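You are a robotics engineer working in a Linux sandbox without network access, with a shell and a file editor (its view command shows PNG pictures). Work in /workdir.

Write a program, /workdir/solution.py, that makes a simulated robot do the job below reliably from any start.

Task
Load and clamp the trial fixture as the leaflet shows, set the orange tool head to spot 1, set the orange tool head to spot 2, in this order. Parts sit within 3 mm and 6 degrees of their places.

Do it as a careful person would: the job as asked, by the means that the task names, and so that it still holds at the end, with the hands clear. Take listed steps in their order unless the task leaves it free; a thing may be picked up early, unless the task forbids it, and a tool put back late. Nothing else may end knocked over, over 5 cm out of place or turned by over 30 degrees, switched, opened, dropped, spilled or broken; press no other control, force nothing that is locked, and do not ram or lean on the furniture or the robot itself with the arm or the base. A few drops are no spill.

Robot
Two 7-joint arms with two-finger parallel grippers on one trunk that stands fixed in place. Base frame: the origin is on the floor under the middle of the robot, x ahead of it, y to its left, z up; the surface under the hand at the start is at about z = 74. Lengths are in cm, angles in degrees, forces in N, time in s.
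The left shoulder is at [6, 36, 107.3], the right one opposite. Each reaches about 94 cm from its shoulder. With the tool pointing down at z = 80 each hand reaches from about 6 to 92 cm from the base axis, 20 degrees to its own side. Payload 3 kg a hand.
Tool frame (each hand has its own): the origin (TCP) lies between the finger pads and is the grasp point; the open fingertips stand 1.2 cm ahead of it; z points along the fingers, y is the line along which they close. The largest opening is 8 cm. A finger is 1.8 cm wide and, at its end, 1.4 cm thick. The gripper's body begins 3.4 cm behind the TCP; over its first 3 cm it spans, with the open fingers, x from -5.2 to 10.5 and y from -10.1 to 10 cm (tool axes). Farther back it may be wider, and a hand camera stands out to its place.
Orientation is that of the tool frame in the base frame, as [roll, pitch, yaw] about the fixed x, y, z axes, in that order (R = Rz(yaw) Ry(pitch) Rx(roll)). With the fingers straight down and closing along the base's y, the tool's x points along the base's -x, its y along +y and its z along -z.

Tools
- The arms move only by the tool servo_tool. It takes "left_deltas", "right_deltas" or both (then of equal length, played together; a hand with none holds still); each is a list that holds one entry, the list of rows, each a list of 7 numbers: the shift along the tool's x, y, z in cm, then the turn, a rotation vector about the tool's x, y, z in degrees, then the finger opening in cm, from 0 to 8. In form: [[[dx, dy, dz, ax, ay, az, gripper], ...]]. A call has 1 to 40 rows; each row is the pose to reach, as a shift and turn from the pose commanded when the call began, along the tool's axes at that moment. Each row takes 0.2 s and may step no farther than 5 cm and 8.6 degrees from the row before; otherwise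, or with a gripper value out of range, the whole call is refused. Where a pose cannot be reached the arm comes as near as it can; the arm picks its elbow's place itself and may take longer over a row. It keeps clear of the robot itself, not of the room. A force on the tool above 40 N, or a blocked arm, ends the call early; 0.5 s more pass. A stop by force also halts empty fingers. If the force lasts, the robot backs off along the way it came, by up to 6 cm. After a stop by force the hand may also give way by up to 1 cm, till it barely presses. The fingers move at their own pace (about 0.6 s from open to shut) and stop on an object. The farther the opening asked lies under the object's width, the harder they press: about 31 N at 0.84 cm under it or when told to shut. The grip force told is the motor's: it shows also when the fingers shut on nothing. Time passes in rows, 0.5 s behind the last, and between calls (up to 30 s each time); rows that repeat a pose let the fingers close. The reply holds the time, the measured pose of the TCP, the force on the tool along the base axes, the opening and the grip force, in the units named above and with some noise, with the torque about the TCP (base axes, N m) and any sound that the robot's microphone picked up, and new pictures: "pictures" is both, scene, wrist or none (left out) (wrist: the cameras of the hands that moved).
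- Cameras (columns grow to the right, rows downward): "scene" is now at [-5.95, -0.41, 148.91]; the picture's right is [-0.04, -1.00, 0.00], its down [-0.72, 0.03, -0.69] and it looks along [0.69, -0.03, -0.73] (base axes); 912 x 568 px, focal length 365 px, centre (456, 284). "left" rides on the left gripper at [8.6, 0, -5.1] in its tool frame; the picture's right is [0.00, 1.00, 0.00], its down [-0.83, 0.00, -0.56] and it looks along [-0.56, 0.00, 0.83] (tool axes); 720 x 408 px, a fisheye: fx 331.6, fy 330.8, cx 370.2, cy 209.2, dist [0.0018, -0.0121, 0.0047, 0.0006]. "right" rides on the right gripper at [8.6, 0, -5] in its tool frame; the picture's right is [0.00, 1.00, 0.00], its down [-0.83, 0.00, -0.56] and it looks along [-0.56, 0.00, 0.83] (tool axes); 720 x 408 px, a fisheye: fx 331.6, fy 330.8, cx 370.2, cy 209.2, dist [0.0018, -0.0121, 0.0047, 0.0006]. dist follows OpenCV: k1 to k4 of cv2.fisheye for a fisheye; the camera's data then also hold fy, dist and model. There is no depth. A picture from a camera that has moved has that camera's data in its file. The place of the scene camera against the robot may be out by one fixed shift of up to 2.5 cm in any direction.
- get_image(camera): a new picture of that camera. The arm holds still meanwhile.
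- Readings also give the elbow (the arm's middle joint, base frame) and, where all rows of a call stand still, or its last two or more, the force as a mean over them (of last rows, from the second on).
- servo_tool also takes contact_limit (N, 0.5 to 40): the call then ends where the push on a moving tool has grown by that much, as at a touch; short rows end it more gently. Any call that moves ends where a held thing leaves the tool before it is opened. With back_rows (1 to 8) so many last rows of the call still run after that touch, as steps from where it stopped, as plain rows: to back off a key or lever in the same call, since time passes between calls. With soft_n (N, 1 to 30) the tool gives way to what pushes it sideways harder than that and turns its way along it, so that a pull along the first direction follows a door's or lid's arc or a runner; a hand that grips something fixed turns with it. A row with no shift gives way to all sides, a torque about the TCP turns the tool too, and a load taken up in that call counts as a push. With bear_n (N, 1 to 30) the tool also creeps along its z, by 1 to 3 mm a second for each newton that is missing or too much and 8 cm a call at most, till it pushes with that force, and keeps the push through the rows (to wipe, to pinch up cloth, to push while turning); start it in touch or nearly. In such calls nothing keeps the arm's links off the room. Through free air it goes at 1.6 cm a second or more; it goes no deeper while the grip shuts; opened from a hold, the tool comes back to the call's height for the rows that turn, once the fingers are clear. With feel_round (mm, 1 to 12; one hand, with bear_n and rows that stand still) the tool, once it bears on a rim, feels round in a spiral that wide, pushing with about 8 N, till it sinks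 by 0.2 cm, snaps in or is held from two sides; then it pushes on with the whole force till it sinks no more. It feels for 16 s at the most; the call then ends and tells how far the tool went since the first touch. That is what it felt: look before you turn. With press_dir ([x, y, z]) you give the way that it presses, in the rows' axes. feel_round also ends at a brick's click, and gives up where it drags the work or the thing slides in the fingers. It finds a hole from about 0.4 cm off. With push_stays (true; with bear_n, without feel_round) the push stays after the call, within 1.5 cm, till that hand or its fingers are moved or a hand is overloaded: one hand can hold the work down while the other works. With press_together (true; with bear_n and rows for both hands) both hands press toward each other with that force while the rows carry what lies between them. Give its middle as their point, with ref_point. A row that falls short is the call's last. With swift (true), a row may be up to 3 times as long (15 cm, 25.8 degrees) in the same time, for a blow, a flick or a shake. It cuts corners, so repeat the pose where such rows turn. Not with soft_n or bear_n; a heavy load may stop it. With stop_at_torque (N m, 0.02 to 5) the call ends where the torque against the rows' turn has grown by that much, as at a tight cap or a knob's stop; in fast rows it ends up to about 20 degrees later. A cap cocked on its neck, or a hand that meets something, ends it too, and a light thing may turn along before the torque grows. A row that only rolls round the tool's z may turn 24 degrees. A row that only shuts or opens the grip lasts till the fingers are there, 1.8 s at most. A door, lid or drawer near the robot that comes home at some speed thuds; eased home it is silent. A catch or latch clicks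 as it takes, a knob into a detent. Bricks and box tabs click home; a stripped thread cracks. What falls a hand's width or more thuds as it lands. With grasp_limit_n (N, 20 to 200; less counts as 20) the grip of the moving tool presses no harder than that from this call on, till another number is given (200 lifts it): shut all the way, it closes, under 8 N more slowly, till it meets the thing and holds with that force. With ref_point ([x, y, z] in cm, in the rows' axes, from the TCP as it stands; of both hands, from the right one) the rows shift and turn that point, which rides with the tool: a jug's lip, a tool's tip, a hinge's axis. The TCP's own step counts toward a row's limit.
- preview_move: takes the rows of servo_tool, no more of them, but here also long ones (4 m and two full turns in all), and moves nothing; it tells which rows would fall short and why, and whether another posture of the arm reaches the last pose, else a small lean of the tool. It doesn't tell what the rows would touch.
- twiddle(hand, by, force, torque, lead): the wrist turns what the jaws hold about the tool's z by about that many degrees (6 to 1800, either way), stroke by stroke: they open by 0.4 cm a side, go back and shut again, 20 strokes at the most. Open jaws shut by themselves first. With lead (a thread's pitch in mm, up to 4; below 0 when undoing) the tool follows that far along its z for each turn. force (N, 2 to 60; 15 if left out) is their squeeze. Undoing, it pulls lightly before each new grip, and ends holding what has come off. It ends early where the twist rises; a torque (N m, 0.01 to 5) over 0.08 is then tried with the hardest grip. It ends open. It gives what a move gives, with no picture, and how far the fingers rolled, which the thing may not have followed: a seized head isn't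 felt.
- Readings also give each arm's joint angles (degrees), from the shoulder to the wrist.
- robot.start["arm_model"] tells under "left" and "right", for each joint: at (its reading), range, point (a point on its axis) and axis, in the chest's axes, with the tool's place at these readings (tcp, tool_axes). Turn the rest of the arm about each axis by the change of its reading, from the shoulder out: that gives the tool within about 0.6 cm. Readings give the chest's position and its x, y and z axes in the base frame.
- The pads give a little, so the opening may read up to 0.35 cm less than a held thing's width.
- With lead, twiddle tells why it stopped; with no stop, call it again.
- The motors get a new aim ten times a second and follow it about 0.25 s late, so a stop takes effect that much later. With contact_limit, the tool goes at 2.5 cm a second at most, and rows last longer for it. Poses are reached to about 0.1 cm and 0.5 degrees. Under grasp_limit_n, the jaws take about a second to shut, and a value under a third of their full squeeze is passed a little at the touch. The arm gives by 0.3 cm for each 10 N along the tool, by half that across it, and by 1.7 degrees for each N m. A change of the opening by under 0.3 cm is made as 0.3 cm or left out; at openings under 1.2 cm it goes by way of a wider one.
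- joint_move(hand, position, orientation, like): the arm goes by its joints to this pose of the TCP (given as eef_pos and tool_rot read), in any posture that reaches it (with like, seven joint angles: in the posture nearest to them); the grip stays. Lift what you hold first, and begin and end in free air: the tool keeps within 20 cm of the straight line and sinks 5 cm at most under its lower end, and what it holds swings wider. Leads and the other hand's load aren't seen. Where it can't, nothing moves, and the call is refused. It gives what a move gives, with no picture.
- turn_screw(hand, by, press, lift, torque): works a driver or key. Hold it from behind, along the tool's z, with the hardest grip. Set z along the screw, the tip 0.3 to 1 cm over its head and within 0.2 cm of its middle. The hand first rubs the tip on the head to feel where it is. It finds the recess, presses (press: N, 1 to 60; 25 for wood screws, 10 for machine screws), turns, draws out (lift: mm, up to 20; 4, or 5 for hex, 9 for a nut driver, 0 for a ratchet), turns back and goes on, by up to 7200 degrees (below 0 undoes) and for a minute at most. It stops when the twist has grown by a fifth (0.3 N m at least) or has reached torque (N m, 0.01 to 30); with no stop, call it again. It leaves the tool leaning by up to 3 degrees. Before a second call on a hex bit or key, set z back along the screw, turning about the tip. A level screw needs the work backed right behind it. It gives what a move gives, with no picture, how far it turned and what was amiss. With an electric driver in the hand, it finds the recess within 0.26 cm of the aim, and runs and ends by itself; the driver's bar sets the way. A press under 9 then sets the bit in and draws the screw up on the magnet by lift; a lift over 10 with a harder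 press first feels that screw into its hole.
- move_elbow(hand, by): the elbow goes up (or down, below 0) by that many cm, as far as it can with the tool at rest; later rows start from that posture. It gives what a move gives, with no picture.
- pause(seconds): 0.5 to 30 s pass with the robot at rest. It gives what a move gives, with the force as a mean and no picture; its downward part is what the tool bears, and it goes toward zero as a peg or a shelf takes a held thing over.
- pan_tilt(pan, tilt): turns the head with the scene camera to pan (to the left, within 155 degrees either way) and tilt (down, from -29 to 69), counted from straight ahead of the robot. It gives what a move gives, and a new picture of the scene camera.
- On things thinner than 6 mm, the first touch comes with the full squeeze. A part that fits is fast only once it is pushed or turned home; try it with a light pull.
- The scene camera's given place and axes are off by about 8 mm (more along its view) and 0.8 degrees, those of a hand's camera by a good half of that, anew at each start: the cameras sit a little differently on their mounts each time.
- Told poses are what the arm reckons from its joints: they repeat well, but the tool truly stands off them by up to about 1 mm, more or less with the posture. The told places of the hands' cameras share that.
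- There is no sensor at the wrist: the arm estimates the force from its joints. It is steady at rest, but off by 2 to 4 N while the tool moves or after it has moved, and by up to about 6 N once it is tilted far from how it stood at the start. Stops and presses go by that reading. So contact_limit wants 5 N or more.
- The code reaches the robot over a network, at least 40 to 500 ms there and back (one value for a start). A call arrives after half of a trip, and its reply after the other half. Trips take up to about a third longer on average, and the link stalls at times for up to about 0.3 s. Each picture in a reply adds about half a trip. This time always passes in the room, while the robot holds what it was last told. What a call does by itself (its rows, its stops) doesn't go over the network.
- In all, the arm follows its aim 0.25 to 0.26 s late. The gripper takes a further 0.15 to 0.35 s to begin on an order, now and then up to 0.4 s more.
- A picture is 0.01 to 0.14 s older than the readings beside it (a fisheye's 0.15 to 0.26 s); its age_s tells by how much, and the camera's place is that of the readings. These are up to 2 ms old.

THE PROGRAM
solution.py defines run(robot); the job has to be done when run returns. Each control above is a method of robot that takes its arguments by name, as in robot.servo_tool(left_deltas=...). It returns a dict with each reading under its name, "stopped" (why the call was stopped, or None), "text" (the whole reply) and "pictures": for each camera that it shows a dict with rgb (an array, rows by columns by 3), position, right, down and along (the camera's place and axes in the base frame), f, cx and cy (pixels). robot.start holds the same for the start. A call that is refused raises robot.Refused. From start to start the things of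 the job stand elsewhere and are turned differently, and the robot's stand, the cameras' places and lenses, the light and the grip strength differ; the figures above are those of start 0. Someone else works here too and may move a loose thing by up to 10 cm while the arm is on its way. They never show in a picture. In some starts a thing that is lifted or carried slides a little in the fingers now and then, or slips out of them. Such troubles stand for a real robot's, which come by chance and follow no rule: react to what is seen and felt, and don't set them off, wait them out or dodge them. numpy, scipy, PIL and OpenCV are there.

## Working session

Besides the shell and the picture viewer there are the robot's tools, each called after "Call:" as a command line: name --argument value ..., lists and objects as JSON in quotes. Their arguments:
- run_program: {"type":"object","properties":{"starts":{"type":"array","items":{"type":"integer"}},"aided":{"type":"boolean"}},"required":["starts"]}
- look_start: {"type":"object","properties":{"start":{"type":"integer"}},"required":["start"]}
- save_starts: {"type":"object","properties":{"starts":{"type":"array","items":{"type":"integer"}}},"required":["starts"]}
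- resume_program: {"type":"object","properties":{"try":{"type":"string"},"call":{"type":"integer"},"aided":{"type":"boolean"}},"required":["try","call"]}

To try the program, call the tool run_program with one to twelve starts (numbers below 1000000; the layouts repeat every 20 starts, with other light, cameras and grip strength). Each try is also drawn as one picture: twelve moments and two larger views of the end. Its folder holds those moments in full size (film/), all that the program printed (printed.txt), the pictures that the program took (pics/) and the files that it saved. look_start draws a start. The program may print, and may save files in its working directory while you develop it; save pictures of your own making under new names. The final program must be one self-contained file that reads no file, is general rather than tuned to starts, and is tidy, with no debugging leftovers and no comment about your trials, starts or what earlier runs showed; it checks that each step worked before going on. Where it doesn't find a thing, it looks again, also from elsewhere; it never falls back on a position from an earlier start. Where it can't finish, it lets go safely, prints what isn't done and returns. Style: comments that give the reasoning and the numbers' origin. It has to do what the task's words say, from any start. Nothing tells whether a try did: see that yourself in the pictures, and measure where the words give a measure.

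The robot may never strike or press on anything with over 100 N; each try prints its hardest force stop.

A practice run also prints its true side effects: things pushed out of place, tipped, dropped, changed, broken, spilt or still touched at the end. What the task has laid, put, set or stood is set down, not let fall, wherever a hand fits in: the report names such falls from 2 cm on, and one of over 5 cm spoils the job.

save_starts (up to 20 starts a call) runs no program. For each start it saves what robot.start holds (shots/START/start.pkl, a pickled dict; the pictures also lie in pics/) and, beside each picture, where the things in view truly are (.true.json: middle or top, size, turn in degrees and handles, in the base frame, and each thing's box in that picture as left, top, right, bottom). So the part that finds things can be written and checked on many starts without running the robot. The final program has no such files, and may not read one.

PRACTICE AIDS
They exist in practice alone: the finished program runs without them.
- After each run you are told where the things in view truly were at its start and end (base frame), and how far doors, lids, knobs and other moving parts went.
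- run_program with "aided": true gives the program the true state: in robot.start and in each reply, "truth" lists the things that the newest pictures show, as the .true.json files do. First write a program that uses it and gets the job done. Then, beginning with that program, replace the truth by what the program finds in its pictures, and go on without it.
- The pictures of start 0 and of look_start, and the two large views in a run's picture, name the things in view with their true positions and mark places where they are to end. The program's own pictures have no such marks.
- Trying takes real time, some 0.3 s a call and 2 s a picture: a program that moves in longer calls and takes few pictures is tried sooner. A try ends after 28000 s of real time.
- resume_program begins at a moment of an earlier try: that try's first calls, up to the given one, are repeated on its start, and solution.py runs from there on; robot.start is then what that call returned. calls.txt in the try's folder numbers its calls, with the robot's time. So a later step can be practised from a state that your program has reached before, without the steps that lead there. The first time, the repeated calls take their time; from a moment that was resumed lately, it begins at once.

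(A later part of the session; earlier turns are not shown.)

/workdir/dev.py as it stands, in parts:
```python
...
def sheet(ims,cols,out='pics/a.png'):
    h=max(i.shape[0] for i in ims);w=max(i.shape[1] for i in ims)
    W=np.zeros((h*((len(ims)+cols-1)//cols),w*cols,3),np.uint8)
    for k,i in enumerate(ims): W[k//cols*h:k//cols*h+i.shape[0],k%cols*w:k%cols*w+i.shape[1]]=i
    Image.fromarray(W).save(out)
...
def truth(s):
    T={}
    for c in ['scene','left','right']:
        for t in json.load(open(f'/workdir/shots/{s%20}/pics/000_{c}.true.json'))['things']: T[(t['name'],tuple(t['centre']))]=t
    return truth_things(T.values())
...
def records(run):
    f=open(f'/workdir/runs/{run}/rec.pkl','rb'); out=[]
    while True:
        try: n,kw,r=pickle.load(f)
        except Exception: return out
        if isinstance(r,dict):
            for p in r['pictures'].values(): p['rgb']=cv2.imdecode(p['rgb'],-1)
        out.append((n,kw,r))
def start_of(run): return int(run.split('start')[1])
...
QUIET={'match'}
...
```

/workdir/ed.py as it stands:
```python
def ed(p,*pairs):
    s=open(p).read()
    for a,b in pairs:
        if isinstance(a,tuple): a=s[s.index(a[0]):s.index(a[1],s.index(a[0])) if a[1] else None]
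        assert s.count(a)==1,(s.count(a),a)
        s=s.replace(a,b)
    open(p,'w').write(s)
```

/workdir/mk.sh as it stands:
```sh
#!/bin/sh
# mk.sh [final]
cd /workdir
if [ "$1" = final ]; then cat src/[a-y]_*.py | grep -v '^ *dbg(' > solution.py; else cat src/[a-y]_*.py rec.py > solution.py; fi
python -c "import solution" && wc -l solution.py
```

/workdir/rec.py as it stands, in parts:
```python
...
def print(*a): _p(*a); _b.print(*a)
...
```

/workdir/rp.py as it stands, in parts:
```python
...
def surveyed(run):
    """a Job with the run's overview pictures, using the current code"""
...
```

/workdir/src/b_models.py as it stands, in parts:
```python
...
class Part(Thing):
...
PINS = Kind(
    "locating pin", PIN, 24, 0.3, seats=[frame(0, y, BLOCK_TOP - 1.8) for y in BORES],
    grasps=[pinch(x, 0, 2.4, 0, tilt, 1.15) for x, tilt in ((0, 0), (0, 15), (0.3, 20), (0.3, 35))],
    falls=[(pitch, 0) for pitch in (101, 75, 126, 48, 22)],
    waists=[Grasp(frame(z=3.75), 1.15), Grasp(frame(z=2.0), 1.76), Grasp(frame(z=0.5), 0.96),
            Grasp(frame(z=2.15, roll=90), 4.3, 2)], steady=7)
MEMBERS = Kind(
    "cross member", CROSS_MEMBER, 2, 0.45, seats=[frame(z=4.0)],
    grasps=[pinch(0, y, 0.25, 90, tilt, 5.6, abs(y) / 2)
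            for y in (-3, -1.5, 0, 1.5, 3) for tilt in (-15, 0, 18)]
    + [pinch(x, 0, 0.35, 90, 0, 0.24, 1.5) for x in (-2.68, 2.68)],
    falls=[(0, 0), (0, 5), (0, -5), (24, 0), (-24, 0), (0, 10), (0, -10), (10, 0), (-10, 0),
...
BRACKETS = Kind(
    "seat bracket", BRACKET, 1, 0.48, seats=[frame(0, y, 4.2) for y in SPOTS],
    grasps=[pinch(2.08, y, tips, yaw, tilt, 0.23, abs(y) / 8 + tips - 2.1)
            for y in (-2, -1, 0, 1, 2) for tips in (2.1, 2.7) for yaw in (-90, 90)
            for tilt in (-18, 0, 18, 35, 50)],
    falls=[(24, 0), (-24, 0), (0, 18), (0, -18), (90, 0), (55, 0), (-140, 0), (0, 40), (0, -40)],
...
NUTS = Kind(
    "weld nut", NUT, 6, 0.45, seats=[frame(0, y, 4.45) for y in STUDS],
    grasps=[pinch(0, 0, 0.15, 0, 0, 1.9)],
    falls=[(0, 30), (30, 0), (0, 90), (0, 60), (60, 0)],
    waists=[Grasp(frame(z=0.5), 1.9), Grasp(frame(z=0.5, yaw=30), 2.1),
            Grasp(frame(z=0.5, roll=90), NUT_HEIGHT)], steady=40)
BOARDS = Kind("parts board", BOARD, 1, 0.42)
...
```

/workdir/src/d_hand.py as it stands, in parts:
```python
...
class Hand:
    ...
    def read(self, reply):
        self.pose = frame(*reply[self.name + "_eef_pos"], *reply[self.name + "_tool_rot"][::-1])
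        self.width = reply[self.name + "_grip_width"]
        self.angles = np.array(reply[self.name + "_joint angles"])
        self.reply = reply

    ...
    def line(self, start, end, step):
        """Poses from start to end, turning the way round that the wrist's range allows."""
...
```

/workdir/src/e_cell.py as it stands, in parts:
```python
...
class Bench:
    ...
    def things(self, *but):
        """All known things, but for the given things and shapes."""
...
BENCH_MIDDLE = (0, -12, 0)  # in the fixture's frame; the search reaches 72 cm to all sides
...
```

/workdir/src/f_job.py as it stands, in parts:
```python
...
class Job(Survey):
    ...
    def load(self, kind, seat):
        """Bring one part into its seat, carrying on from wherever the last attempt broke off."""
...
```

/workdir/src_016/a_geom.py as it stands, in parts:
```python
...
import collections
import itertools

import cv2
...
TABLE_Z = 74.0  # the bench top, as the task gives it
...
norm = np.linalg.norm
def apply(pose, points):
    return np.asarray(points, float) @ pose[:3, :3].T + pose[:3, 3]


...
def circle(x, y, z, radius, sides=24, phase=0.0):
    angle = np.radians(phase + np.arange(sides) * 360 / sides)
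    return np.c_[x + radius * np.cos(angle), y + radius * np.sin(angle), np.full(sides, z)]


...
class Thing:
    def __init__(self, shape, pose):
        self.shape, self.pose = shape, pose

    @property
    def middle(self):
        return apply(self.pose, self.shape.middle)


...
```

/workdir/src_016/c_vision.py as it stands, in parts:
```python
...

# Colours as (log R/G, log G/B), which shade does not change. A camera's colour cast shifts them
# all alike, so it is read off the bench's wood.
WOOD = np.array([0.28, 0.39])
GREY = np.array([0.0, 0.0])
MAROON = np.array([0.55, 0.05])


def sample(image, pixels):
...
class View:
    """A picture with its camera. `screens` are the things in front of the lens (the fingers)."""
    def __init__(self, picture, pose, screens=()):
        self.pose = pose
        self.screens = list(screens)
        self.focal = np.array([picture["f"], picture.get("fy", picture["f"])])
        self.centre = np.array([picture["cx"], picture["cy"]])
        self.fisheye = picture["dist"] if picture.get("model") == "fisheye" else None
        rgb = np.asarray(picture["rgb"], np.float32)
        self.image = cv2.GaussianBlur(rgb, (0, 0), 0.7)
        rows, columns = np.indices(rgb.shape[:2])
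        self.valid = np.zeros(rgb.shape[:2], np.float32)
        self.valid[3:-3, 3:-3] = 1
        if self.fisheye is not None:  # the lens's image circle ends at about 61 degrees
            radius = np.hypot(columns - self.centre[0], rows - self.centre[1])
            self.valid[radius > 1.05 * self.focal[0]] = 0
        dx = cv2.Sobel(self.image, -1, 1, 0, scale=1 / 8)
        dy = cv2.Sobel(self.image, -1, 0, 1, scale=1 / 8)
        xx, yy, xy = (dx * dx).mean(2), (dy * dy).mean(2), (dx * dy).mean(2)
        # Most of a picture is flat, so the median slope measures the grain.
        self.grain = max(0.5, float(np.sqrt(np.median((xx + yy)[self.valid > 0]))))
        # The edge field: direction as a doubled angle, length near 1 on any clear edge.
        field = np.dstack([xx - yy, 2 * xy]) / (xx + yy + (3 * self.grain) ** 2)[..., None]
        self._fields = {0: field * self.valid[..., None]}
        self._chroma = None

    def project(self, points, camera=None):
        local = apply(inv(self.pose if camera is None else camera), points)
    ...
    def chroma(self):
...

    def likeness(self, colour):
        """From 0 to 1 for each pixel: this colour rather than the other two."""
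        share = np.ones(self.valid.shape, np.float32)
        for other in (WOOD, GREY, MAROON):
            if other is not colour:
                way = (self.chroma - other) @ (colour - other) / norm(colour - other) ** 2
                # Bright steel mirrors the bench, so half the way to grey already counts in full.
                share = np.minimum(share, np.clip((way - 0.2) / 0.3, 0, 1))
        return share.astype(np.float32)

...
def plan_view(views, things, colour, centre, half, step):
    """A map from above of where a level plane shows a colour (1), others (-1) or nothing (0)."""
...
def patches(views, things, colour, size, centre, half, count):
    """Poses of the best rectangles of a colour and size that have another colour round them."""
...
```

```bash
cd /workdir && grep -n 'found\|calib\|member 1\|match cross' runs/023_start179/log.txt | head -50 | cut -c1-150; cat show.py
```

```text
17:  . calib left [51.95 17.01 74.01  0.    0.   -0.08] [  8.4   -0.18  -5.48 -27.01 -26.69  86.79] [ 0.01 -0.04  0.05] 0.66
39:  . calib right [51.98 16.93 73.97  0.    0.    0.01] [  8.24  -0.54  -4.74 -26.76 -27.45  86.88] [ 0.02 -0.07  0.06] 0.62
46:  . found leaflet [85.97  1.69 87.16] 3.7 0.0 0.67
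67:  . found parts board [-14.42 -32.33  75.3 ] 150.91 0.0 0.4
73:  . found parts board [-20.21 -34.14  75.3 ] 135.68 0.0 0.41
78:  . found parts board [ 57.01 -12.    75.31] -18.48 0.0 0.58
79:  . match cross member [ 27.54  67.91  74.     0.     0.   179.63] 0.03 2 1
80:  . match cross member [  27.41   60.47   74.02   -0.     -0.   -179.94] 0.03 4 1
81:  . match cross member [  27.41   57.87   74.02   -0.     -0.   -179.98] 0.03 4 1
82:  . match cross member [  27.41   55.19   74.02   -0.     -0.   -179.99] 0.03 4 1
83:  . match cross member [27.56 69.11 74.    0.    0.   -0.42] 0.02 2 1
84:  . match cross member [  27.41   52.42   74.01   -0.     -0.   -180.  ] 0.02 4 1
85:  . match cross member [44.19 85.19 74.   -0.   -0.   85.57] -0.02 2 1
86:  . match cross member [27.63 70.1  74.   -0.    0.   -0.01] -0.02 1 1
87:  . match cross member [46.24 85.09 74.   -0.   -0.   85.68] -0.02 2 1
88:  . match cross member [50.48 84.9  73.99 -0.   -0.   85.41] -0.04 3 1
89:  . match cross member [ 27.41  49.64  74.01   0.     0.   179.96] 0.01 4 1
90:  . match cross member [51.23 84.85 73.99 -0.   -0.   85.75] -0.04 4 1
91:  . match cross member [27.62 77.04 74.   -0.    0.   -0.67] -0.01 1 1
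92:  . match cross member [59.03 87.64 73.99  0.    0.   90.05] -0.04 4 1
93:  . match cross member [ 27.41  47.91  74.01   0.     0.   179.94] 0.03 4 1
94:  . match cross member [44.8  85.99 74.   -0.   -0.   89.99] 0.02 2 1
95:  . match cross member [38.29 85.99 74.   -0.    0.   89.91] -0.02 1 1
96:  . match cross member [59.54 86.08 74.01 -0.   -0.   90.8 ] -0.06 4 1
97:  . match cross member [61.93 86.09 74.01 -0.   -0.   90.78] -0.07 4 1
98:  . match cross member [69.51 87.65 73.99  0.   -0.   90.06] -0.06 4 1
99:  . match cross member [83.91 87.66 73.99  0.   -0.   90.1 ] -0.05 3 1
100:  . match cross member [ 27.41  44.12  74.01   0.    -0.   179.96] 0.02 4 1
101:  . match cross member [76.68 87.65 73.99  0.   -0.   90.08] -0.05 3 1
102:  . match cross member [73.11 87.65 73.99  0.   -0.   90.05] -0.04 3 1
103:  . match cross member [77.41 87.65 73.99  0.   -0.   90.07] -0.06 3 1
104:  . match cross member [79.82 87.66 73.99  0.   -0.   90.07] -0.04 3 1
105:  . match cross member [77.06 87.66 73.99  0.   -0.   90.07] -0.05 3 1
106:  . match cross member [75.14 87.65 73.99  0.   -0.   90.06] -0.05 3 1
107:  . match cross member [103.42  68.97  74.     0.     0.   179.42] 0.03 1 1
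108:  . match cross member [87.74 87.67 74.    0.   -0.   90.1 ] -0.03 3 1
109:  . match cross member [27.42 41.81 74.01  0.    0.   -0.04] -0.0 4 1
110:  . match cross member [44.8  85.98 74.    0.   -0.   90.  ] 0.02 2 1
111:  . match cross member [27.63 79.42 74.    0.    0.   -0.05] -0.01 1 1
112:  . match cross member [-40.89  83.82  74.    -0.    -0.    46.98] 0.03 1 1
113:  . match cross member [-36.66  79.93  74.     0.     0.    47.05] 0.02 1 1
114:  . match cross member [103.41  67.66  74.    -0.     0.    -0.45] -0.02 1 1
115:  . match cross member [41.42 85.97 74.    0.   -0.   89.62] -0.03 2 1
116:  . match cross member [27.49 39.78 74.01 -0.    0.    0.71] 0.01 4 1
117:  . match cross member [90.39 87.67 74.    0.   -0.   90.08] -0.04 3 1
118:  . match cross member [27.31 35.76 74.   -0.    0.   -0.05] -0.0 4 1
119:  . match cross member [  27.33   32.54   74.01   -0.      0.   -179.96] 0.03 4 1
120:  . match cross member [35.09 86.03 74.    0.   -0.   89.71] -0.02 1 1
121:  . match cross member [ 27.34  31.23  74.01   0.    -0.   179.92] 0.02 4 1
128:  . found seat bracket [56.6  53.2  75.99] -108.26 0.0 0.73
from dev import *
run=sys.argv[1]; R=records(run); ims=[]
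for n in map(int,sys.argv[2:]):
    p=list(R[n][2]['pictures'].values())[0]; im=np.ascontiguousarray(np.clip(p['rgb'][::-1,::-1]*1.25,0,255).astype(np.uint8)); cv2.putText(im,str(n),(4,16),0,.6,(0,255,255),2); ims.append(im)
sheet(ims,2)
```

```bash
cd /workdir && sed -n 50,90p dev.py; cat t30.py; cat rp.py
```

```text
    while True:
        try: n,kw,r=pickle.load(f)
        except Exception: return out
        if isinstance(r,dict):
            for p in r['pictures'].values(): p['rgb']=cv2.imdecode(p['rgb'],-1)
        out.append((n,kw,r))
def start_of(run): return int(run.split('start')[1])
class Replay:
    class Refused(Exception): pass
    def __init__(s,run): s.rec=records(run); s.start=s.rec[0][2]; s.n=0
    def __getattr__(s,name):
        def call(**kw):
            s.n+=1; n,k,r=s.rec[s.n]; assert n==name and set(k)==set(kw),(s.n,n,name,set(k),set(kw))
            if isinstance(r,str): raise s.Refused(r)
            return r
        return call

QUIET={'match'}
def dbg(*a):
    if a[0] not in QUIET: print('  .', *[round(float(x), 2) if isinstance(x, (float, np.floating)) else x for x in a])
def toolpose(r,h): return frame(*r[h+'_eef_pos'],*r[h+'_tool_rot'][::-1])
RUNS7=[f'007_start{s}' for s in (2,4,6,8,11,14)]
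def views7(run,h):
    R=records(run); C=pickle.load(open('/workdir/poses7.pkl','rb'))[run,h]
    rs=[r for n,kw,r in R if kw.get('pictures') and h+'_deltas' in kw]
    T=[toolpose(r,h) for r in rs]; eye=twist(np.mean([untwist(inv(t)@c) for t,c in zip(T,C)][:5],0))
    V=[]
    for r,t in zip(rs,T):
        v=View(r['pictures'][h]); v.screens=fingers(t,8); v.pose=t@eye; v.tool=t; V.append(v)
    return V,eye
EYE0=twist([8.6,0,-5.1,0,0,0]); EYE0[:3,:3]=twist([0,0,0,-26.83,-26.83,87.03])[:3,:3]
def view6(n,h='right',w=None):
    v=View(loadpic(f'/workdir/runs/006_start0/pics/{n:03d}_{h}.png')); told=v.pose.copy(); v.told=told
    v.tool=told@inv(EYE0); v.screens=fingers(v.tool,w) if w else []
    if os.path.exists(f'/workdir/m6{h}.npy'): v.pose=told@np.load(f'/workdir/m6{h}.npy')
    return v
def resid(sh,p,V,things):
    tot=n=0
    for v in V:
        e=v.outline(sh,p,things)
        if len(e):
from rp import *
import rp
QUIET.update(['found','choose'])
C=pickle.load(open('cases10.pkl','rb'))
def case(i):
    c=C[i]; run=c['run']
    if run not in rp._R: rp._R.clear()
    V=[evview(run,c,n) for n in c['ns']]
    class Rb: start=rp._R[run][0][2]
    job=Job(Rb); job.origin=c['origin']; job.overview=[evview(run,c,n) for n in c['ov']]
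    job.loose=[Part(KN[k],p) for k,p in c['loose']]; job.loaded=[Part(KN[k],p) for k,p in c['loaded']]
    return c,job,V
if __name__=='__main__':
  for i in map(int,sys.argv[1:]):
    c,job,V=case(i); kind=KN[c['kind']]; t0=time.time(); old=list(job.loose)
    job.lost[kind]=[frame(*c['centre'],c['yaw'])]; job.look_around=lambda *a:iter(V)
    n0=sum(p.kind is kind for p in job.loose); job.missing=lambda k:(k is kind)*(n0+1-sum(p.kind is kind for p in job.loose))
    def no(*a): raise Failed
    job.survey=no
    try: job.search(kind)
    except Failed: print(i,c['run'][4:],kind.name,'NOT FOUND',round(time.time()-t0),flush=True); continue
    p=job.loose[-1]; t=min([x for x in c['truth'] if kind.name in x['name']],key=lambda x:norm(x['centre']-p.middle)); t1=time.time()
    O=sorted(job.options(p,{}),key=lambda o:o[0]); sh=best_views(V,p.shape,p.pose,job.things(p),3)
    print(i,c['run'][4:],kind.name,f'{t1-t0:.0f}s',apply(inv(job.origin),p.middle).round(1),'err',(p.middle-t['centre']).round(1),f"lean {lean_of(p.pose):.0f}/{t['tilt']} a{agreement(p.shape,p.pose,sh,job.things(p)):.2f}",len(O),
          O and f"{O[0][0]:.0f} {'' if O[0][4].way is UP else 'AX'} w{O[0][3].width} t{np.degrees(np.arcsin(O[0][4].pose[2,0])):.0f} r{np.degrees(np.arcsin(O[0][4].pose[2,1])):.0f}",f'{time.time()-t1:.0f}s',flush=True)
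"""Collect (event, kind, pose, picture index, eye, ...) from a run by replaying its own solution.py"""
from dev import *
def events(run):
    f=f'/workdir/runs/{run}/ev.pkl'
    if os.path.exists(f): return pickle.load(open(f,'rb'))
    src=open(f'/workdir/runs/{run}/solution.py').read().split('# ---- development recorder')[0]; G={}; exec(src,G)
    rb=Replay(run); ev=[]
    def hook(*a):
        L=sys._getframe(1).f_locals; job=L['self']; up=sys._getframe(2).f_code.co_name
        e=dict(what=a[0],up=up,n=rb.n,origin=job.origin,eyes={h.name:h.eye for h in job.hands},clamps=dict(job.clamps),head=job.head,
               loose=[(p.kind.name,p.pose) for p in job.loose],loaded=[(p.kind.name,p.pose) for p in job.loaded])
        if a[0]=='match':
            if up not in('pick','check_seat'): return
            e.update(kind=L['kind'].name,pose=L['pose'])
        elif a[0]=='hold same': e.update(kind=L['part'].kind.name,pose=L['same'],hold=L['hand'].hold)
        ev.append(e)
    G['dbg']=hook; G['print']=lambda *a:None
    try: G['run'](rb)
    except (AssertionError,IndexError) as e: print('diverged',run,e)
    pickle.dump(ev,open(f,'wb')); return ev
KN={k.name:k for k in (PINS,MEMBERS,BRACKETS,NUTS,BOARDS,LEAFLETS)}
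_R={}
def evview(run,e,n=None):
    if run not in _R: _R[run]=records(run)
    name,kw,r=_R[run][n or e['n']]; h='left' if 'left_deltas' in kw else 'right'; T=toolpose(r,h)
    v=View(r['pictures'][h],T@e['eyes'][h],fingers(T,r[h+'_grip_width'])); v.tool=T; v.hand=h; v.width=r[h+'_grip_width']; return v
def evthings(e):
    return rig(e['origin'],list(e['clamps'].values()),e['head'])+[Part(KN[k],p) for k,p in e['loose']+e['loaded'] if not('pose' in e and k==e['kind'] and norm(p[:3,3]-e['pose'][:3,3])<1.5)]
if __name__=='__main__':
    for r in sys.argv[1:]: print(r,len(events(r)))
def surveyed(run):
    """a Job with the run's overview pictures, using the current code"""
    R=records(run)
    class Rb: start=R[0][2]
    job=Job(Rb); Q=[r for n,kw,r in R if kw.get('pictures')]
    def look(hand,*a):
        hand.read(Q.pop(0)); return View(hand.reply["pictures"][hand.name], hand.pose @ hand.eye, fingers(hand.pose, hand.width))
    job.look=look; job.take_stock=lambda *a:None; job.prepare(); del job.take_stock
    return job
QUIET.add('calib')
```

```bash
cd /workdir && cat > t42.py <<'E'
from rp import *
job=surveyed('023_start179'); V=job.overview
c=np.r_[apply(job.origin,BENCH_MIDDLE)[:2],74.2]
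im,grid=plan_view(V,job.things(),GREY,c,101,0.35)
a=np.dstack([((im+1)*127).astype(np.uint8)]*3)[::-1,::-1]
ims=[a]
for k in (12,13): ims.append(np.clip(V[k].image*1.2,0,255).astype(np.uint8)[::-1,::-1])
ims.append(np.dstack([(V[13].likeness(GREY)*255).astype(np.uint8)]*3)[::-1,::-1])
sheet(ims,2)
E
python t42.py
```

```text
(no output)
```

View /workdir/pics/a.png

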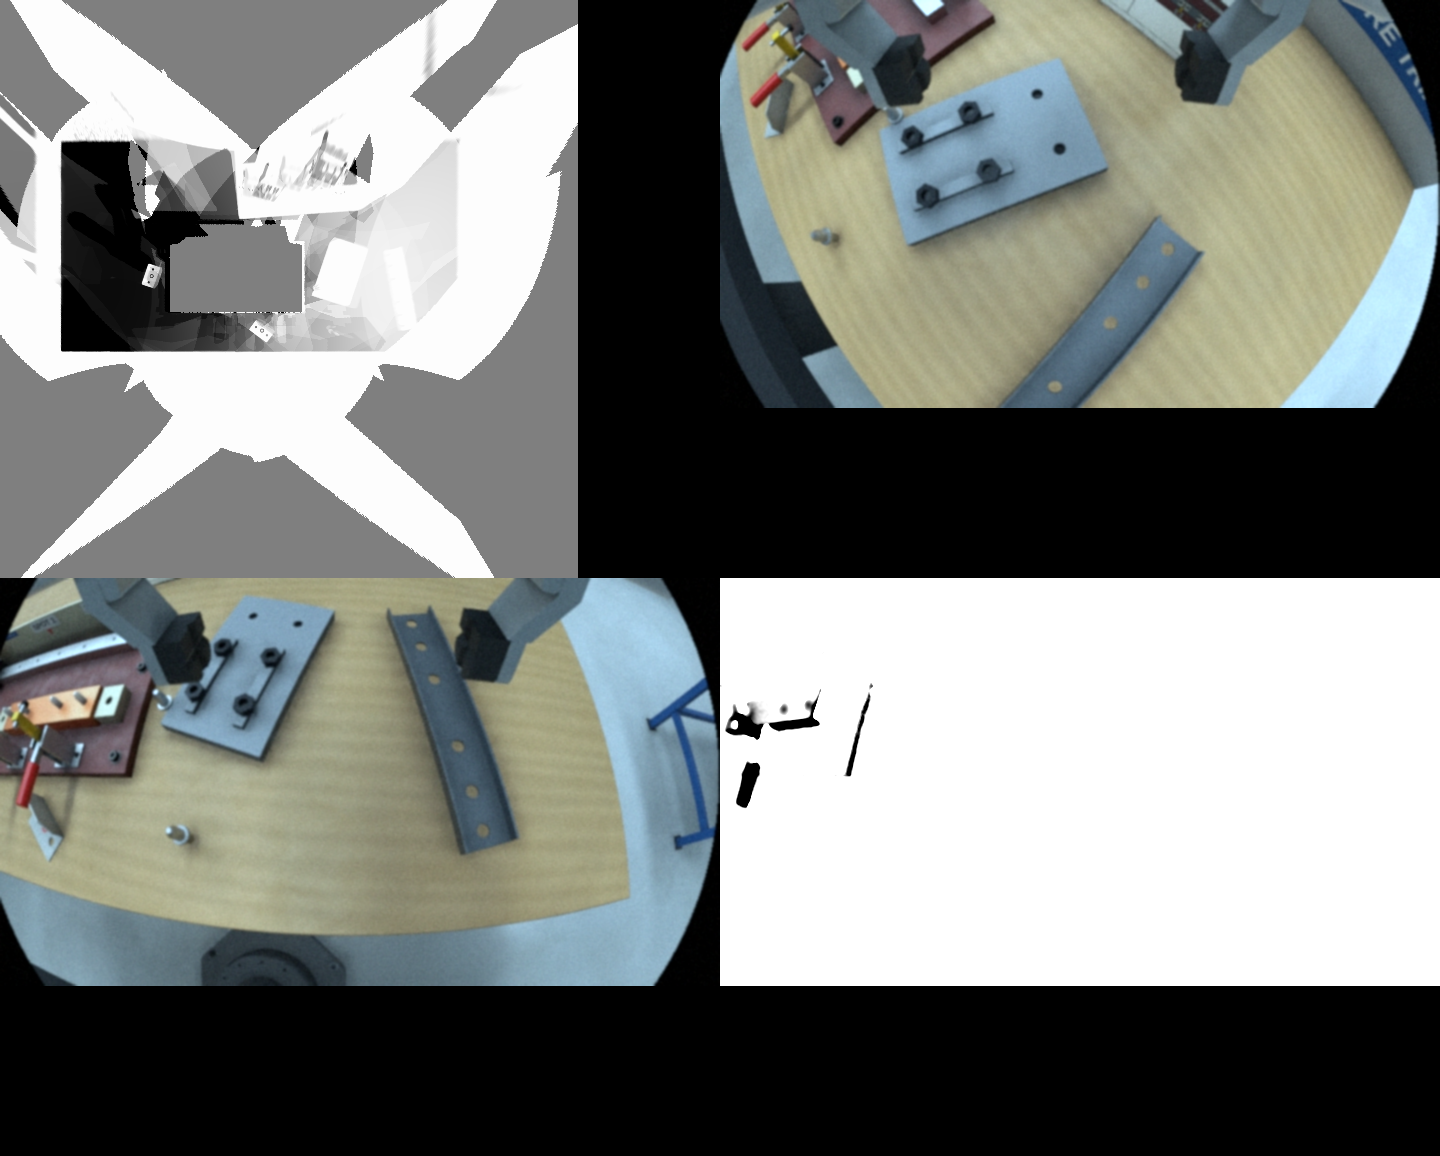

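```bash
cd /workdir && ls runs | wc -l; cat > t43.py <<'E'
from dev import *
out={}
runs=sorted(r for r in os.listdir('runs') if os.path.exists(f'runs/{r}/rec.pkl'))
seen=set()
for run in runs[::-1]:
    if start_of(run) in seen: continue
    R=records(run)
    if not R: continue
    seen.add(start_of(run))
    for i,(n,kw,r) in enumerate(R):
        if isinstance(r,dict):
            for cam,p in r['pictures'].items():
                if len(out.setdefault((run,cam),[]))>=40: continue
                v=View(p,np.eye(4)); logs=np.log(cv2.GaussianBlur(v.image,(0,0),0.8)+4); ch=logs[...,:2]-logs[...,1:]
                out[run,cam].append((i,np.dstack([ch,v.image.max(2)*v.valid])[::5,::5].astype(np.float16)))
pickle.dump(out,open('/tmp/chroma.pkl','wb')); print(len(seen),sum(map(len,out.values())))
E
time python t43.py
```

```text
82
66 3777
real	5m40.167s
user	5m24.497s
sys	0m4.193s
```

```bash
cd /workdir && cat > t44.py <<'E'
from dev import *
D=pickle.load(open('/tmp/chroma.pkl','rb'))
def old(a):
    lit=a[a[...,2]>60][:,:2]; wood=WOOD
    for window in (0.2,0.15,0.1):
        near=lit[norm(lit-wood,axis=1)<window]
        if len(near)>0.05*len(lit): wood=np.median(near,axis=0)
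    return wood-WOOD
def new(a):
    lit=a[a[...,2]>40][:,:2]
    bins=np.arange(-0.51,0.52,0.02)
    votes=sum(w*np.sqrt(cv2.GaussianBlur(np.histogram2d(*(lit-c).T,bins)[0],(0,0),2.5,borderType=cv2.BORDER_CONSTANT)) for c,w in ((WOOD,1.5),(GREY,1),(MAROON,1)))
    return bins[list(np.unravel_index(votes.argmax(),votes.shape))]+0.01
im=np.full((500,1000,3),255,np.uint8); worst=[]; M=[]
for (run,cam),L in D.items():
    for k,f in enumerate((old,new)):
        S=np.array([f(a.astype(np.float32)) for i,a in L]); m=np.median(S,0)
        for s in S: cv2.line(im,(int(250+500*k+s[0]*480),int(250-s[1]*480)),(int(250+500*k+m[0]*480),int(250-m[1]*480)),(255,0,0))
        cv2.circle(im,(int(250+500*k+m[0]*480),int(250-m[1]*480)),2,(0,0,0) if cam!='scene' else (0,160,0),-1)
    d=norm(S-m,axis=1); worst.append((round(d.max(),2),run,cam,L[d.argmax()][0],(d>.1).sum())); M.append(m)
Image.fromarray(im).save('pics/a.png'); print(*sorted(worst)[-6:],sep='\n'); print(np.min(M,0),np.max(M,0),np.std(M,0))
E
python t44.py
```

```text
(np.float64(0.08), '020_start149', 'left', 99, np.int64(0))
(np.float64(0.38), '019_start143', 'left', 143, np.int64(1))
(np.float64(0.39), '015_start102', 'right', 221, np.int64(3))
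(np.float64(0.39), '016_start122', 'right', 244, np.int64(3))
(np.float64(0.4), '020_start149', 'right', 208, np.int64(3))
(np.float64(0.42), '023_start164', 'left', 120, np.int64(1))
[-0.38 -0.48] [0.08 0.12] [0.11 0.16]
```

View /workdir/pics/a.png

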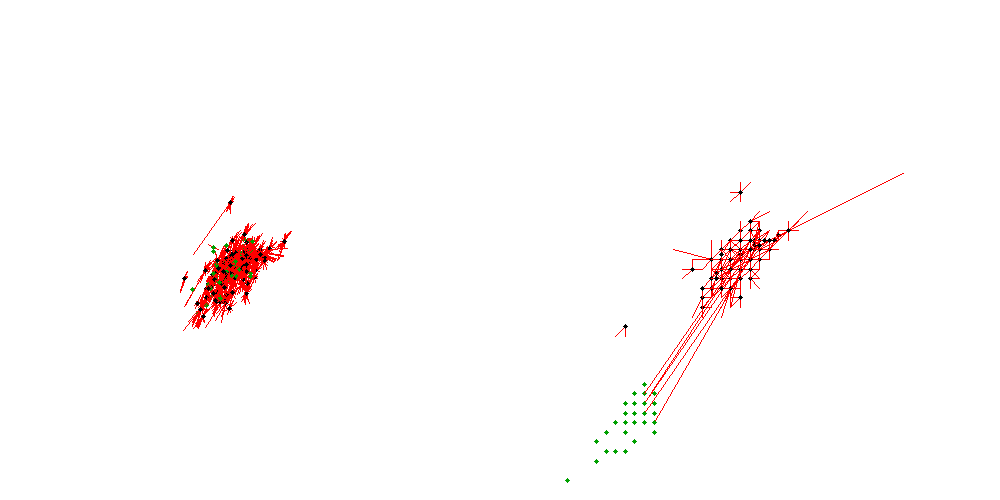

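```bash
cd /workdir && python - <<'E'
s=open('t44.py').read()
a=s.index('    votes='); b=s.index('    return bins')
s=s[:a]+'''    votes=sum(np.log(2e-5+cv2.GaussianBlur(np.histogram2d(*(lit-c).T,bins)[0]/len(lit),(0,0),2.5,borderType=cv2.BORDER_CONSTANT)) for c in (WOOD,GREY,MAROON))
'''+s[b:]
open('t44.py','w').write(s)
E
python t44.py
```

```text
(np.float64(0.04), '020_start149', 'right', 208, np.int64(0))
(np.float64(0.04), '021_start165', 'left', 0, np.int64(0))
(np.float64(0.04), '022_start160', 'left', 109, np.int64(0))
(np.float64(0.04), '022_start173', 'left', 0, np.int64(0))
(np.float64(0.04), '023_start164', 'right', 59, np.int64(0))
(np.float64(0.04), '023_start179', 'right', 109, np.int64(0))
[-0.28 -0.14] [0.08 0.14] [0.04 0.04]
```

View /workdir/pics/a.png

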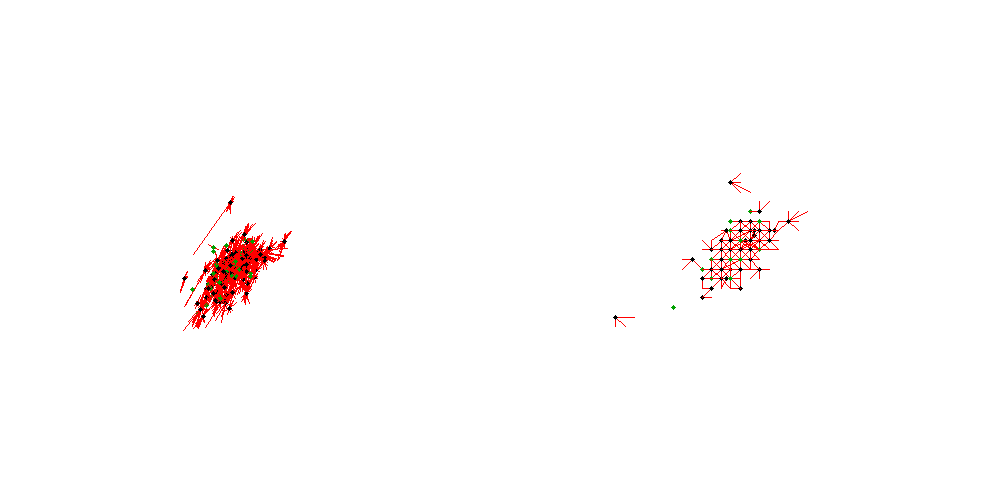

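```bash
cd /workdir && cat > te.py <<'E'
from ed import ed
ed('src/c_vision.py',
(('# Colours as (log','WOOD ='),'''# Colours as (log R/G, log G/B), which shade does not change and a camera's colour cast shifts all
# alike: the bench, steel and floor, and the fixture's plate.
'''),
('''MAROON = np.array([0.55, 0.05])
''','''MAROON = np.array([0.55, 0.05])
COLOURS = (WOOD, GREY, MAROON)
'''),
('''        self._chroma = None

''','''
'''),
(('    @property\n    def chroma','    def likeness'),'''    @functools.cached_property
    def chroma(self):
        """Each pixel's colour, less the cast under which the known colours all show the most."""
        logs = np.log(cv2.GaussianBlur(self.image, (0, 0), 0.8) + 4)
        chroma = logs[..., :2] - logs[..., 1:]
        light = self.image.max(2) * self.valid
        lit = chroma[light >= 0.4 * light.mean()][::11]
        bins = np.arange(-0.61, 0.62, 0.02)
        shares = [np.histogram2d(*(lit - colour).T, bins)[0] / len(lit) for colour in COLOURS]
        # A colour varies by some 0.05. The small constant lets one of them be out of sight.
        votes = np.prod([2e-5 + cv2.GaussianBlur(share, (0, 0), 2.5) for share in shares], axis=0)
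        cast = bins[list(np.unravel_index(votes.argmax(), votes.shape))] + 0.01
        return (chroma - cast).astype(np.float32)

'''),
('for other in (WOOD, GREY, MAROON):','for other in COLOURS:'))
ed('src/a_geom.py',('import itertools\n','import functools\nimport itertools\n'))
E
python te.py; ./mk.sh; cat > t45.py <<'E'
from rp import *
QUIET.add('found')
K={'bracket':BRACKETS,'nut':NUTS,'cross':MEMBERS,'board':BOARDS,'pin':PINS}
for run in sys.argv[1:]:
    job=surveyed(run); V=job.overview; t=truth(start_of(run)); out=[]
    for k in ('board','cross','bracket'):
        kind=K[k]; c=np.r_[apply(job.origin,BENCH_MIDDLE)[:2],TABLE_Z+kind.shape.solids[0][:,2].max()]
        P=patches(V,job.things(),GREY,kind.size,c,72+max(kind.size),48)
        for p in t[k]:
            d=[norm((q-p)[:2,3]) for q in P]; r=[i for i,x in enumerate(d) if x<3]
            out.append(f'{r[0]}({d[r[0]]:.1f})' if r else 'MISS')
        job.loose+=[Part(kind,p) for p in t[k]]
    print(run[9:],*out,end='; ',flush=True)
E
R=$(ls -d runs/0{09,14,15,16,19,20,21,23}_* | sed 's/runs.//'); export OMP_NUM_THREADS=1; timeout 570 python t45.py $(echo "$R" | tac | awk 'NR%2') > o1 2>&1 & timeout 570 python t45.py $(echo "$R" | tac | awk 'NR%2==0') > o2 2>&1; wait; cat o1 o2; ls shots | wc -l; du -sh shots; df -h /workdir | tail -1
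```

```text
1813 solution.py
179 0(0.1) 0(0.3) 1(0.2) 0(0.2); 170 0(0.2) 0(0.4) 0(0.3) 1(0.4); 164 0(0.3) 0(0.3) 0(0.2) 1(0.1); 173 0(0.5) 0(0.4) 1(0.1) 0(0.3); 165 0(0.5) 0(0.3) 1(0.2) 0(0.2); 160 0(0.6) 0(0.5) 0(0.3) 1(0.3); 147 0(0.7) 0(0.4) 1(0.2) 0(0.2); 143 0(0.6) 0(0.7) 0(0.2) 1(0.2); 139 0(0.0) 0(0.3) 1(0.3) 0(0.3); 137 0(0.5) 0(0.6) 1(0.2) 0(0.3); 128 0(0.3) 0(0.4) 1(0.3) 0(0.1); 125 0(0.5) 0(0.3) 1(0.2) 0(0.1); 121 0(0.7) 0(0.7) 1(0.2) 0(0.3); 119 0(0.1) 0(0.2) 1(0.2) 0(0.2); 113 0(0.6) 0(0.7) 0(0.1) 1(0.2); 102 0(0.3) 0(0.3) 0(0.1) 1(0.4); 88 0(0.3) 0(0.3) 1(0.4) 0(0.1); 85 0(0.5) 0(0.3) 0(0.2) 1(0.2); 81 0(0.6) 0(0.7) 1(0.2) 0(0.2); 56 0(0.5) 0(0.2) 1(0.3) 0(0.2); 54 0(0.5) 0(0.3) 0(0.1) 1(0.3); 52 0(0.5) 0(0.7) 0(0.1) 1(0.2); 50 0(0.1) 0(0.5) 1(0.3) 0(0.3); 46 0(0.3) 0(0.3) 1(0.3) 0(0.3); 43 0(0.5) 0(0.7) 0(0.2) 1(0.2); 175 0(0.7) 0(0.2) 0(0.4) 1(0.2); 166 0(0.4) 0(0.2) 1(0.3) 0(0.3); 177 0(0.6) 0(0.5) 1(0.2) 0(0.4); 168 0(0.3) 0(0.4) 1(0.4) 0(0.2); 162 0(0.4) 0(0.3) 0(0.2) 1(0.4); 149 0(0.5) 0(0.6) 0(0.1) 1(0.2); 141 0(0.7) 0(0.3) 1(0.2) 0(0.3); 81 0(0.6) 0(0.4) 1(0.1) 0(0.2); 138 0(0.1) 0(0.3) 0(0.3) 1(0.1); 131 0(0.5) 0(0.3) 0(0.1) 1(0.3); 127 0(0.8) 0(0.4) 1(0.1) 0(0.1); 122 0(0.3) 0(0.4) 0(0.1) 1(0.4); 81 0(0.6) 0(0.7) 1(0.2) 0(0.2); 116 0(0.5) 0(0.2) 1(0.4) 0(0.2); 110 0(0.2) 0(0.5) 1(0.3) 0(0.3); 98 0(0.2) 0(0.3) 0(0.4) 1(0.1); 87 0(0.7) 0(0.4) 1(0.1) 0(0.1); 84 0(0.4) 0(0.4) 0(0.1) 1(0.3); 59 0(0.1) 0(0.3) 1(0.3) 0(0.2); 55 0(0.6) 0(0.2) 0(0.3) 1(0.2); 53 0(0.5) 0(0.3) 1(0.1) 0(0.2); 51 0(0.5) 0(0.2) 0(0.1) 1(0.2); 49 0(0.5) 0(0.6) 1(0.1) 0(0.1); 44 0(0.4) 0(0.4) 0(0.1) 1(0.2); 20
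94M	shots
/dev/vda        252G  6.4G   75G   8% /
```

Call:
save_starts --starts '[1000,1001,1002,1003,1004,1005,1006,1007,1008,1009,1010,1011,1012,1013,1014,1015,1016,1017,1018,1019]'

```text
shots/1000: start.pkl, pics/000_scene.true.json, pics/000_right.true.json, pics/000_left.true.json
shots/1001: start.pkl, pics/000_scene.true.json, pics/000_right.true.json, pics/000_left.true.json
shots/1002: start.pkl, pics/000_scene.true.json, pics/000_right.true.json, pics/000_left.true.json
shots/1003: start.pkl, pics/000_scene.true.json, pics/000_right.true.json, pics/000_left.true.json
shots/1004: start.pkl, pics/000_scene.true.json, pics/000_right.true.json, pics/000_left.true.json
shots/1005: start.pkl, pics/000_scene.true.json, pics/000_right.true.json, pics/000_left.true.json
shots/1006: start.pkl, pics/000_scene.true.json, pics/000_right.true.json, pics/000_left.true.json
shots/1007: start.pkl, pics/000_scene.true.json, pics/000_right.true.json, pics/000_left.true.json
shots/1008: start.pkl, pics/000_scene.true.json, pics/000_right.true.json, pics/000_left.true.json
shots/1009: start.pkl, pics/000_scene.true.json, pics/000_right.true.json, pics/000_left.true.json
shots/1010: start.pkl, pics/000_scene.true.json, pics/000_right.true.json, pics/000_left.true.json
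shots/1011: start.pkl, pics/000_scene.true.json, pics/000_right.true.json, pics/000_left.true.json
shots/1012: start.pkl, pics/000_scene.true.json, pics/000_right.true.json, pics/000_left.true.json
shots/1013: start.pkl, pics/000_scene.true.json, pics/000_right.true.json, pics/000_left.true.json
shots/1014: start.pkl, pics/000_scene.true.json, pics/000_right.true.json, pics/000_left.true.json
shots/1015: start.pkl, pics/000_scene.true.json, pics/000_right.true.json, pics/000_left.true.json
shots/1016: start.pkl, pics/000_scene.true.json, pics/000_right.true.json, pics/000_left.true.json
shots/1017: start.pkl, pics/000_scene.true.json, pics/000_right.true.json, pics/000_left.true.json
shots/1018: start.pkl, pics/000_scene.true.json, pics/000_right.true.json, pics/000_left.true.json
shots/1019: start.pkl, pics/000_scene.true.json, pics/000_right.true.json, pics/000_left.true.json
```

Call:
save_starts --starts '[200,201,202,203,204,205,206,207,208,209,210,211,212,213,214,215,216,217,218,219]'

```text
shots/200: start.pkl, pics/000_scene.true.json, pics/000_right.true.json, pics/000_left.true.json
shots/201: start.pkl, pics/000_scene.true.json, pics/000_right.true.json, pics/000_left.true.json
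shots/202: start.pkl, pics/000_scene.true.json, pics/000_right.true.json, pics/000_left.true.json
shots/203: start.pkl, pics/000_scene.true.json, pics/000_right.true.json, pics/000_left.true.json
shots/204: start.pkl, pics/000_scene.true.json, pics/000_right.true.json, pics/000_left.true.json
shots/205: start.pkl, pics/000_scene.true.json, pics/000_right.true.json, pics/000_left.true.json
shots/206: start.pkl, pics/000_scene.true.json, pics/000_right.true.json, pics/000_left.true.json
shots/207: start.pkl, pics/000_scene.true.json, pics/000_right.true.json, pics/000_left.true.json
shots/208: start.pkl, pics/000_scene.true.json, pics/000_right.true.json, pics/000_left.true.json
shots/209: start.pkl, pics/000_scene.true.json, pics/000_right.true.json, pics/000_left.true.json
shots/210: start.pkl, pics/000_scene.true.json, pics/000_right.true.json, pics/000_left.true.json
shots/211: start.pkl, pics/000_scene.true.json, pics/000_right.true.json, pics/000_left.true.json
shots/212: start.pkl, pics/000_scene.true.json, pics/000_right.true.json, pics/000_left.true.json
shots/213: start.pkl, pics/000_scene.true.json, pics/000_right.true.json, pics/000_left.true.json
shots/214: start.pkl, pics/000_scene.true.json, pics/000_right.true.json, pics/000_left.true.json
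shots/215: start.pkl, pics/000_scene.true.json, pics/000_right.true.json, pics/000_left.true.json
shots/216: start.pkl, pics/000_scene.true.json, pics/000_right.true.json, pics/000_left.true.json
shots/217: start.pkl, pics/000_scene.true.json, pics/000_right.true.json, pics/000_left.true.json
shots/218: start.pkl, pics/000_scene.true.json, pics/000_right.true.json, pics/000_left.true.json
shots/219: start.pkl, pics/000_scene.true.json, pics/000_right.true.json, pics/000_left.true.json
```

Call:
save_starts --starts '[220,221,222,223,224,225,226,227,228,229,230,231,232,233,234,235,236,237,238,239]'

```text
shots/220: start.pkl, pics/000_scene.true.json, pics/000_right.true.json, pics/000_left.true.json
shots/221: start.pkl, pics/000_scene.true.json, pics/000_right.true.json, pics/000_left.true.json
shots/222: start.pkl, pics/000_scene.true.json, pics/000_right.true.json, pics/000_left.true.json
shots/223: start.pkl, pics/000_scene.true.json, pics/000_right.true.json, pics/000_left.true.json
shots/224: start.pkl, pics/000_scene.true.json, pics/000_right.true.json, pics/000_left.true.json
shots/225: start.pkl, pics/000_scene.true.json, pics/000_right.true.json, pics/000_left.true.json
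shots/226: start.pkl, pics/000_scene.true.json, pics/000_right.true.json, pics/000_left.true.json
shots/227: start.pkl, pics/000_scene.true.json, pics/000_right.true.json, pics/000_left.true.json
shots/228: start.pkl, pics/000_scene.true.json, pics/000_right.true.json, pics/000_left.true.json
shots/229: start.pkl, pics/000_scene.true.json, pics/000_right.true.json, pics/000_left.true.json
shots/230: start.pkl, pics/000_scene.true.json, pics/000_right.true.json, pics/000_left.true.json
shots/231: start.pkl, pics/000_scene.true.json, pics/000_right.true.json, pics/000_left.true.json
shots/232: start.pkl, pics/000_scene.true.json, pics/000_right.true.json, pics/000_left.true.json
shots/233: start.pkl, pics/000_scene.true.json, pics/000_right.true.json, pics/000_left.true.json
shots/234: start.pkl, pics/000_scene.true.json, pics/000_right.true.json, pics/000_left.true.json
shots/235: start.pkl, pics/000_scene.true.json, pics/000_right.true.json, pics/000_left.true.json
shots/236: start.pkl, pics/000_scene.true.json, pics/000_right.true.json, pics/000_left.true.json
shots/237: start.pkl, pics/000_scene.true.json, pics/000_right.true.json, pics/000_left.true.json
shots/238: start.pkl, pics/000_scene.true.json, pics/000_right.true.json, pics/000_left.true.json
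shots/239: start.pkl, pics/000_scene.true.json, pics/000_right.true.json, pics/000_left.true.json
```

Call:
save_starts --starts '[240,241,242,243,244,245,246,247,248,249,250,251,252,253,254,255,256,257,258,259]'

```text
shots/240: start.pkl, pics/000_scene.true.json, pics/000_right.true.json, pics/000_left.true.json
shots/241: start.pkl, pics/000_scene.true.json, pics/000_right.true.json, pics/000_left.true.json
shots/242: start.pkl, pics/000_scene.true.json, pics/000_right.true.json, pics/000_left.true.json
shots/243: start.pkl, pics/000_scene.true.json, pics/000_right.true.json, pics/000_left.true.json
shots/244: start.pkl, pics/000_scene.true.json, pics/000_right.true.json, pics/000_left.true.json
shots/245: start.pkl, pics/000_scene.true.json, pics/000_right.true.json, pics/000_left.true.json
shots/246: start.pkl, pics/000_scene.true.json, pics/000_right.true.json, pics/000_left.true.json
shots/247: start.pkl, pics/000_scene.true.json, pics/000_right.true.json, pics/000_left.true.json
shots/248: start.pkl, pics/000_scene.true.json, pics/000_right.true.json, pics/000_left.true.json
shots/249: start.pkl, pics/000_scene.true.json, pics/000_right.true.json, pics/000_left.true.json
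shots/250: start.pkl, pics/000_scene.true.json, pics/000_right.true.json, pics/000_left.true.json
shots/251: start.pkl, pics/000_scene.true.json, pics/000_right.true.json, pics/000_left.true.json
shots/252: start.pkl, pics/000_scene.true.json, pics/000_right.true.json, pics/000_left.true.json
shots/253: start.pkl, pics/000_scene.true.json, pics/000_right.true.json, pics/000_left.true.json
shots/254: start.pkl, pics/000_scene.true.json, pics/000_right.true.json, pics/000_left.true.json
shots/255: start.pkl, pics/000_scene.true.json, pics/000_right.true.json, pics/000_left.true.json
shots/256: start.pkl, pics/000_scene.true.json, pics/000_right.true.json, pics/000_left.true.json
shots/257: start.pkl, pics/000_scene.true.json, pics/000_right.true.json, pics/000_left.true.json
shots/258: start.pkl, pics/000_scene.true.json, pics/000_right.true.json, pics/000_left.true.json
shots/259: start.pkl, pics/000_scene.true.json, pics/000_right.true.json, pics/000_left.true.json
```

Call:
save_starts --starts '[260,261,262,263,264,265,266,267,268,269,270,271,272,273,274,275,276,277,278,279]'

```text
shots/260: start.pkl, pics/000_scene.true.json, pics/000_right.true.json, pics/000_left.true.json
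shots/261: start.pkl, pics/000_scene.true.json, pics/000_right.true.json, pics/000_left.true.json
shots/262: start.pkl, pics/000_scene.true.json, pics/000_right.true.json, pics/000_left.true.json
shots/263: start.pkl, pics/000_scene.true.json, pics/000_right.true.json, pics/000_left.true.json
shots/264: start.pkl, pics/000_scene.true.json, pics/000_right.true.json, pics/000_left.true.json
shots/265: start.pkl, pics/000_scene.true.json, pics/000_right.true.json, pics/000_left.true.json
shots/266: start.pkl, pics/000_scene.true.json, pics/000_right.true.json, pics/000_left.true.json
shots/267: start.pkl, pics/000_scene.true.json, pics/000_right.true.json, pics/000_left.true.json
shots/268: start.pkl, pics/000_scene.true.json, pics/000_right.true.json, pics/000_left.true.json
shots/269: start.pkl, pics/000_scene.true.json, pics/000_right.true.json, pics/000_left.true.json
shots/270: start.pkl, pics/000_scene.true.json, pics/000_right.true.json, pics/000_left.true.json
shots/271: start.pkl, pics/000_scene.true.json, pics/000_right.true.json, pics/000_left.true.json
shots/272: start.pkl, pics/000_scene.true.json, pics/000_right.true.json, pics/000_left.true.json
shots/273: start.pkl, pics/000_scene.true.json, pics/000_right.true.json, pics/000_left.true.json
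shots/274: start.pkl, pics/000_scene.true.json, pics/000_right.true.json, pics/000_left.true.json
shots/275: start.pkl, pics/000_scene.true.json, pics/000_right.true.json, pics/000_left.true.json
shots/276: start.pkl, pics/000_scene.true.json, pics/000_right.true.json, pics/000_left.true.json
shots/277: start.pkl, pics/000_scene.true.json, pics/000_right.true.json, pics/000_left.true.json
shots/278: start.pkl, pics/000_scene.true.json, pics/000_right.true.json, pics/000_left.true.json
shots/279: start.pkl, pics/000_scene.true.json, pics/000_right.true.json, pics/000_left.true.json
```

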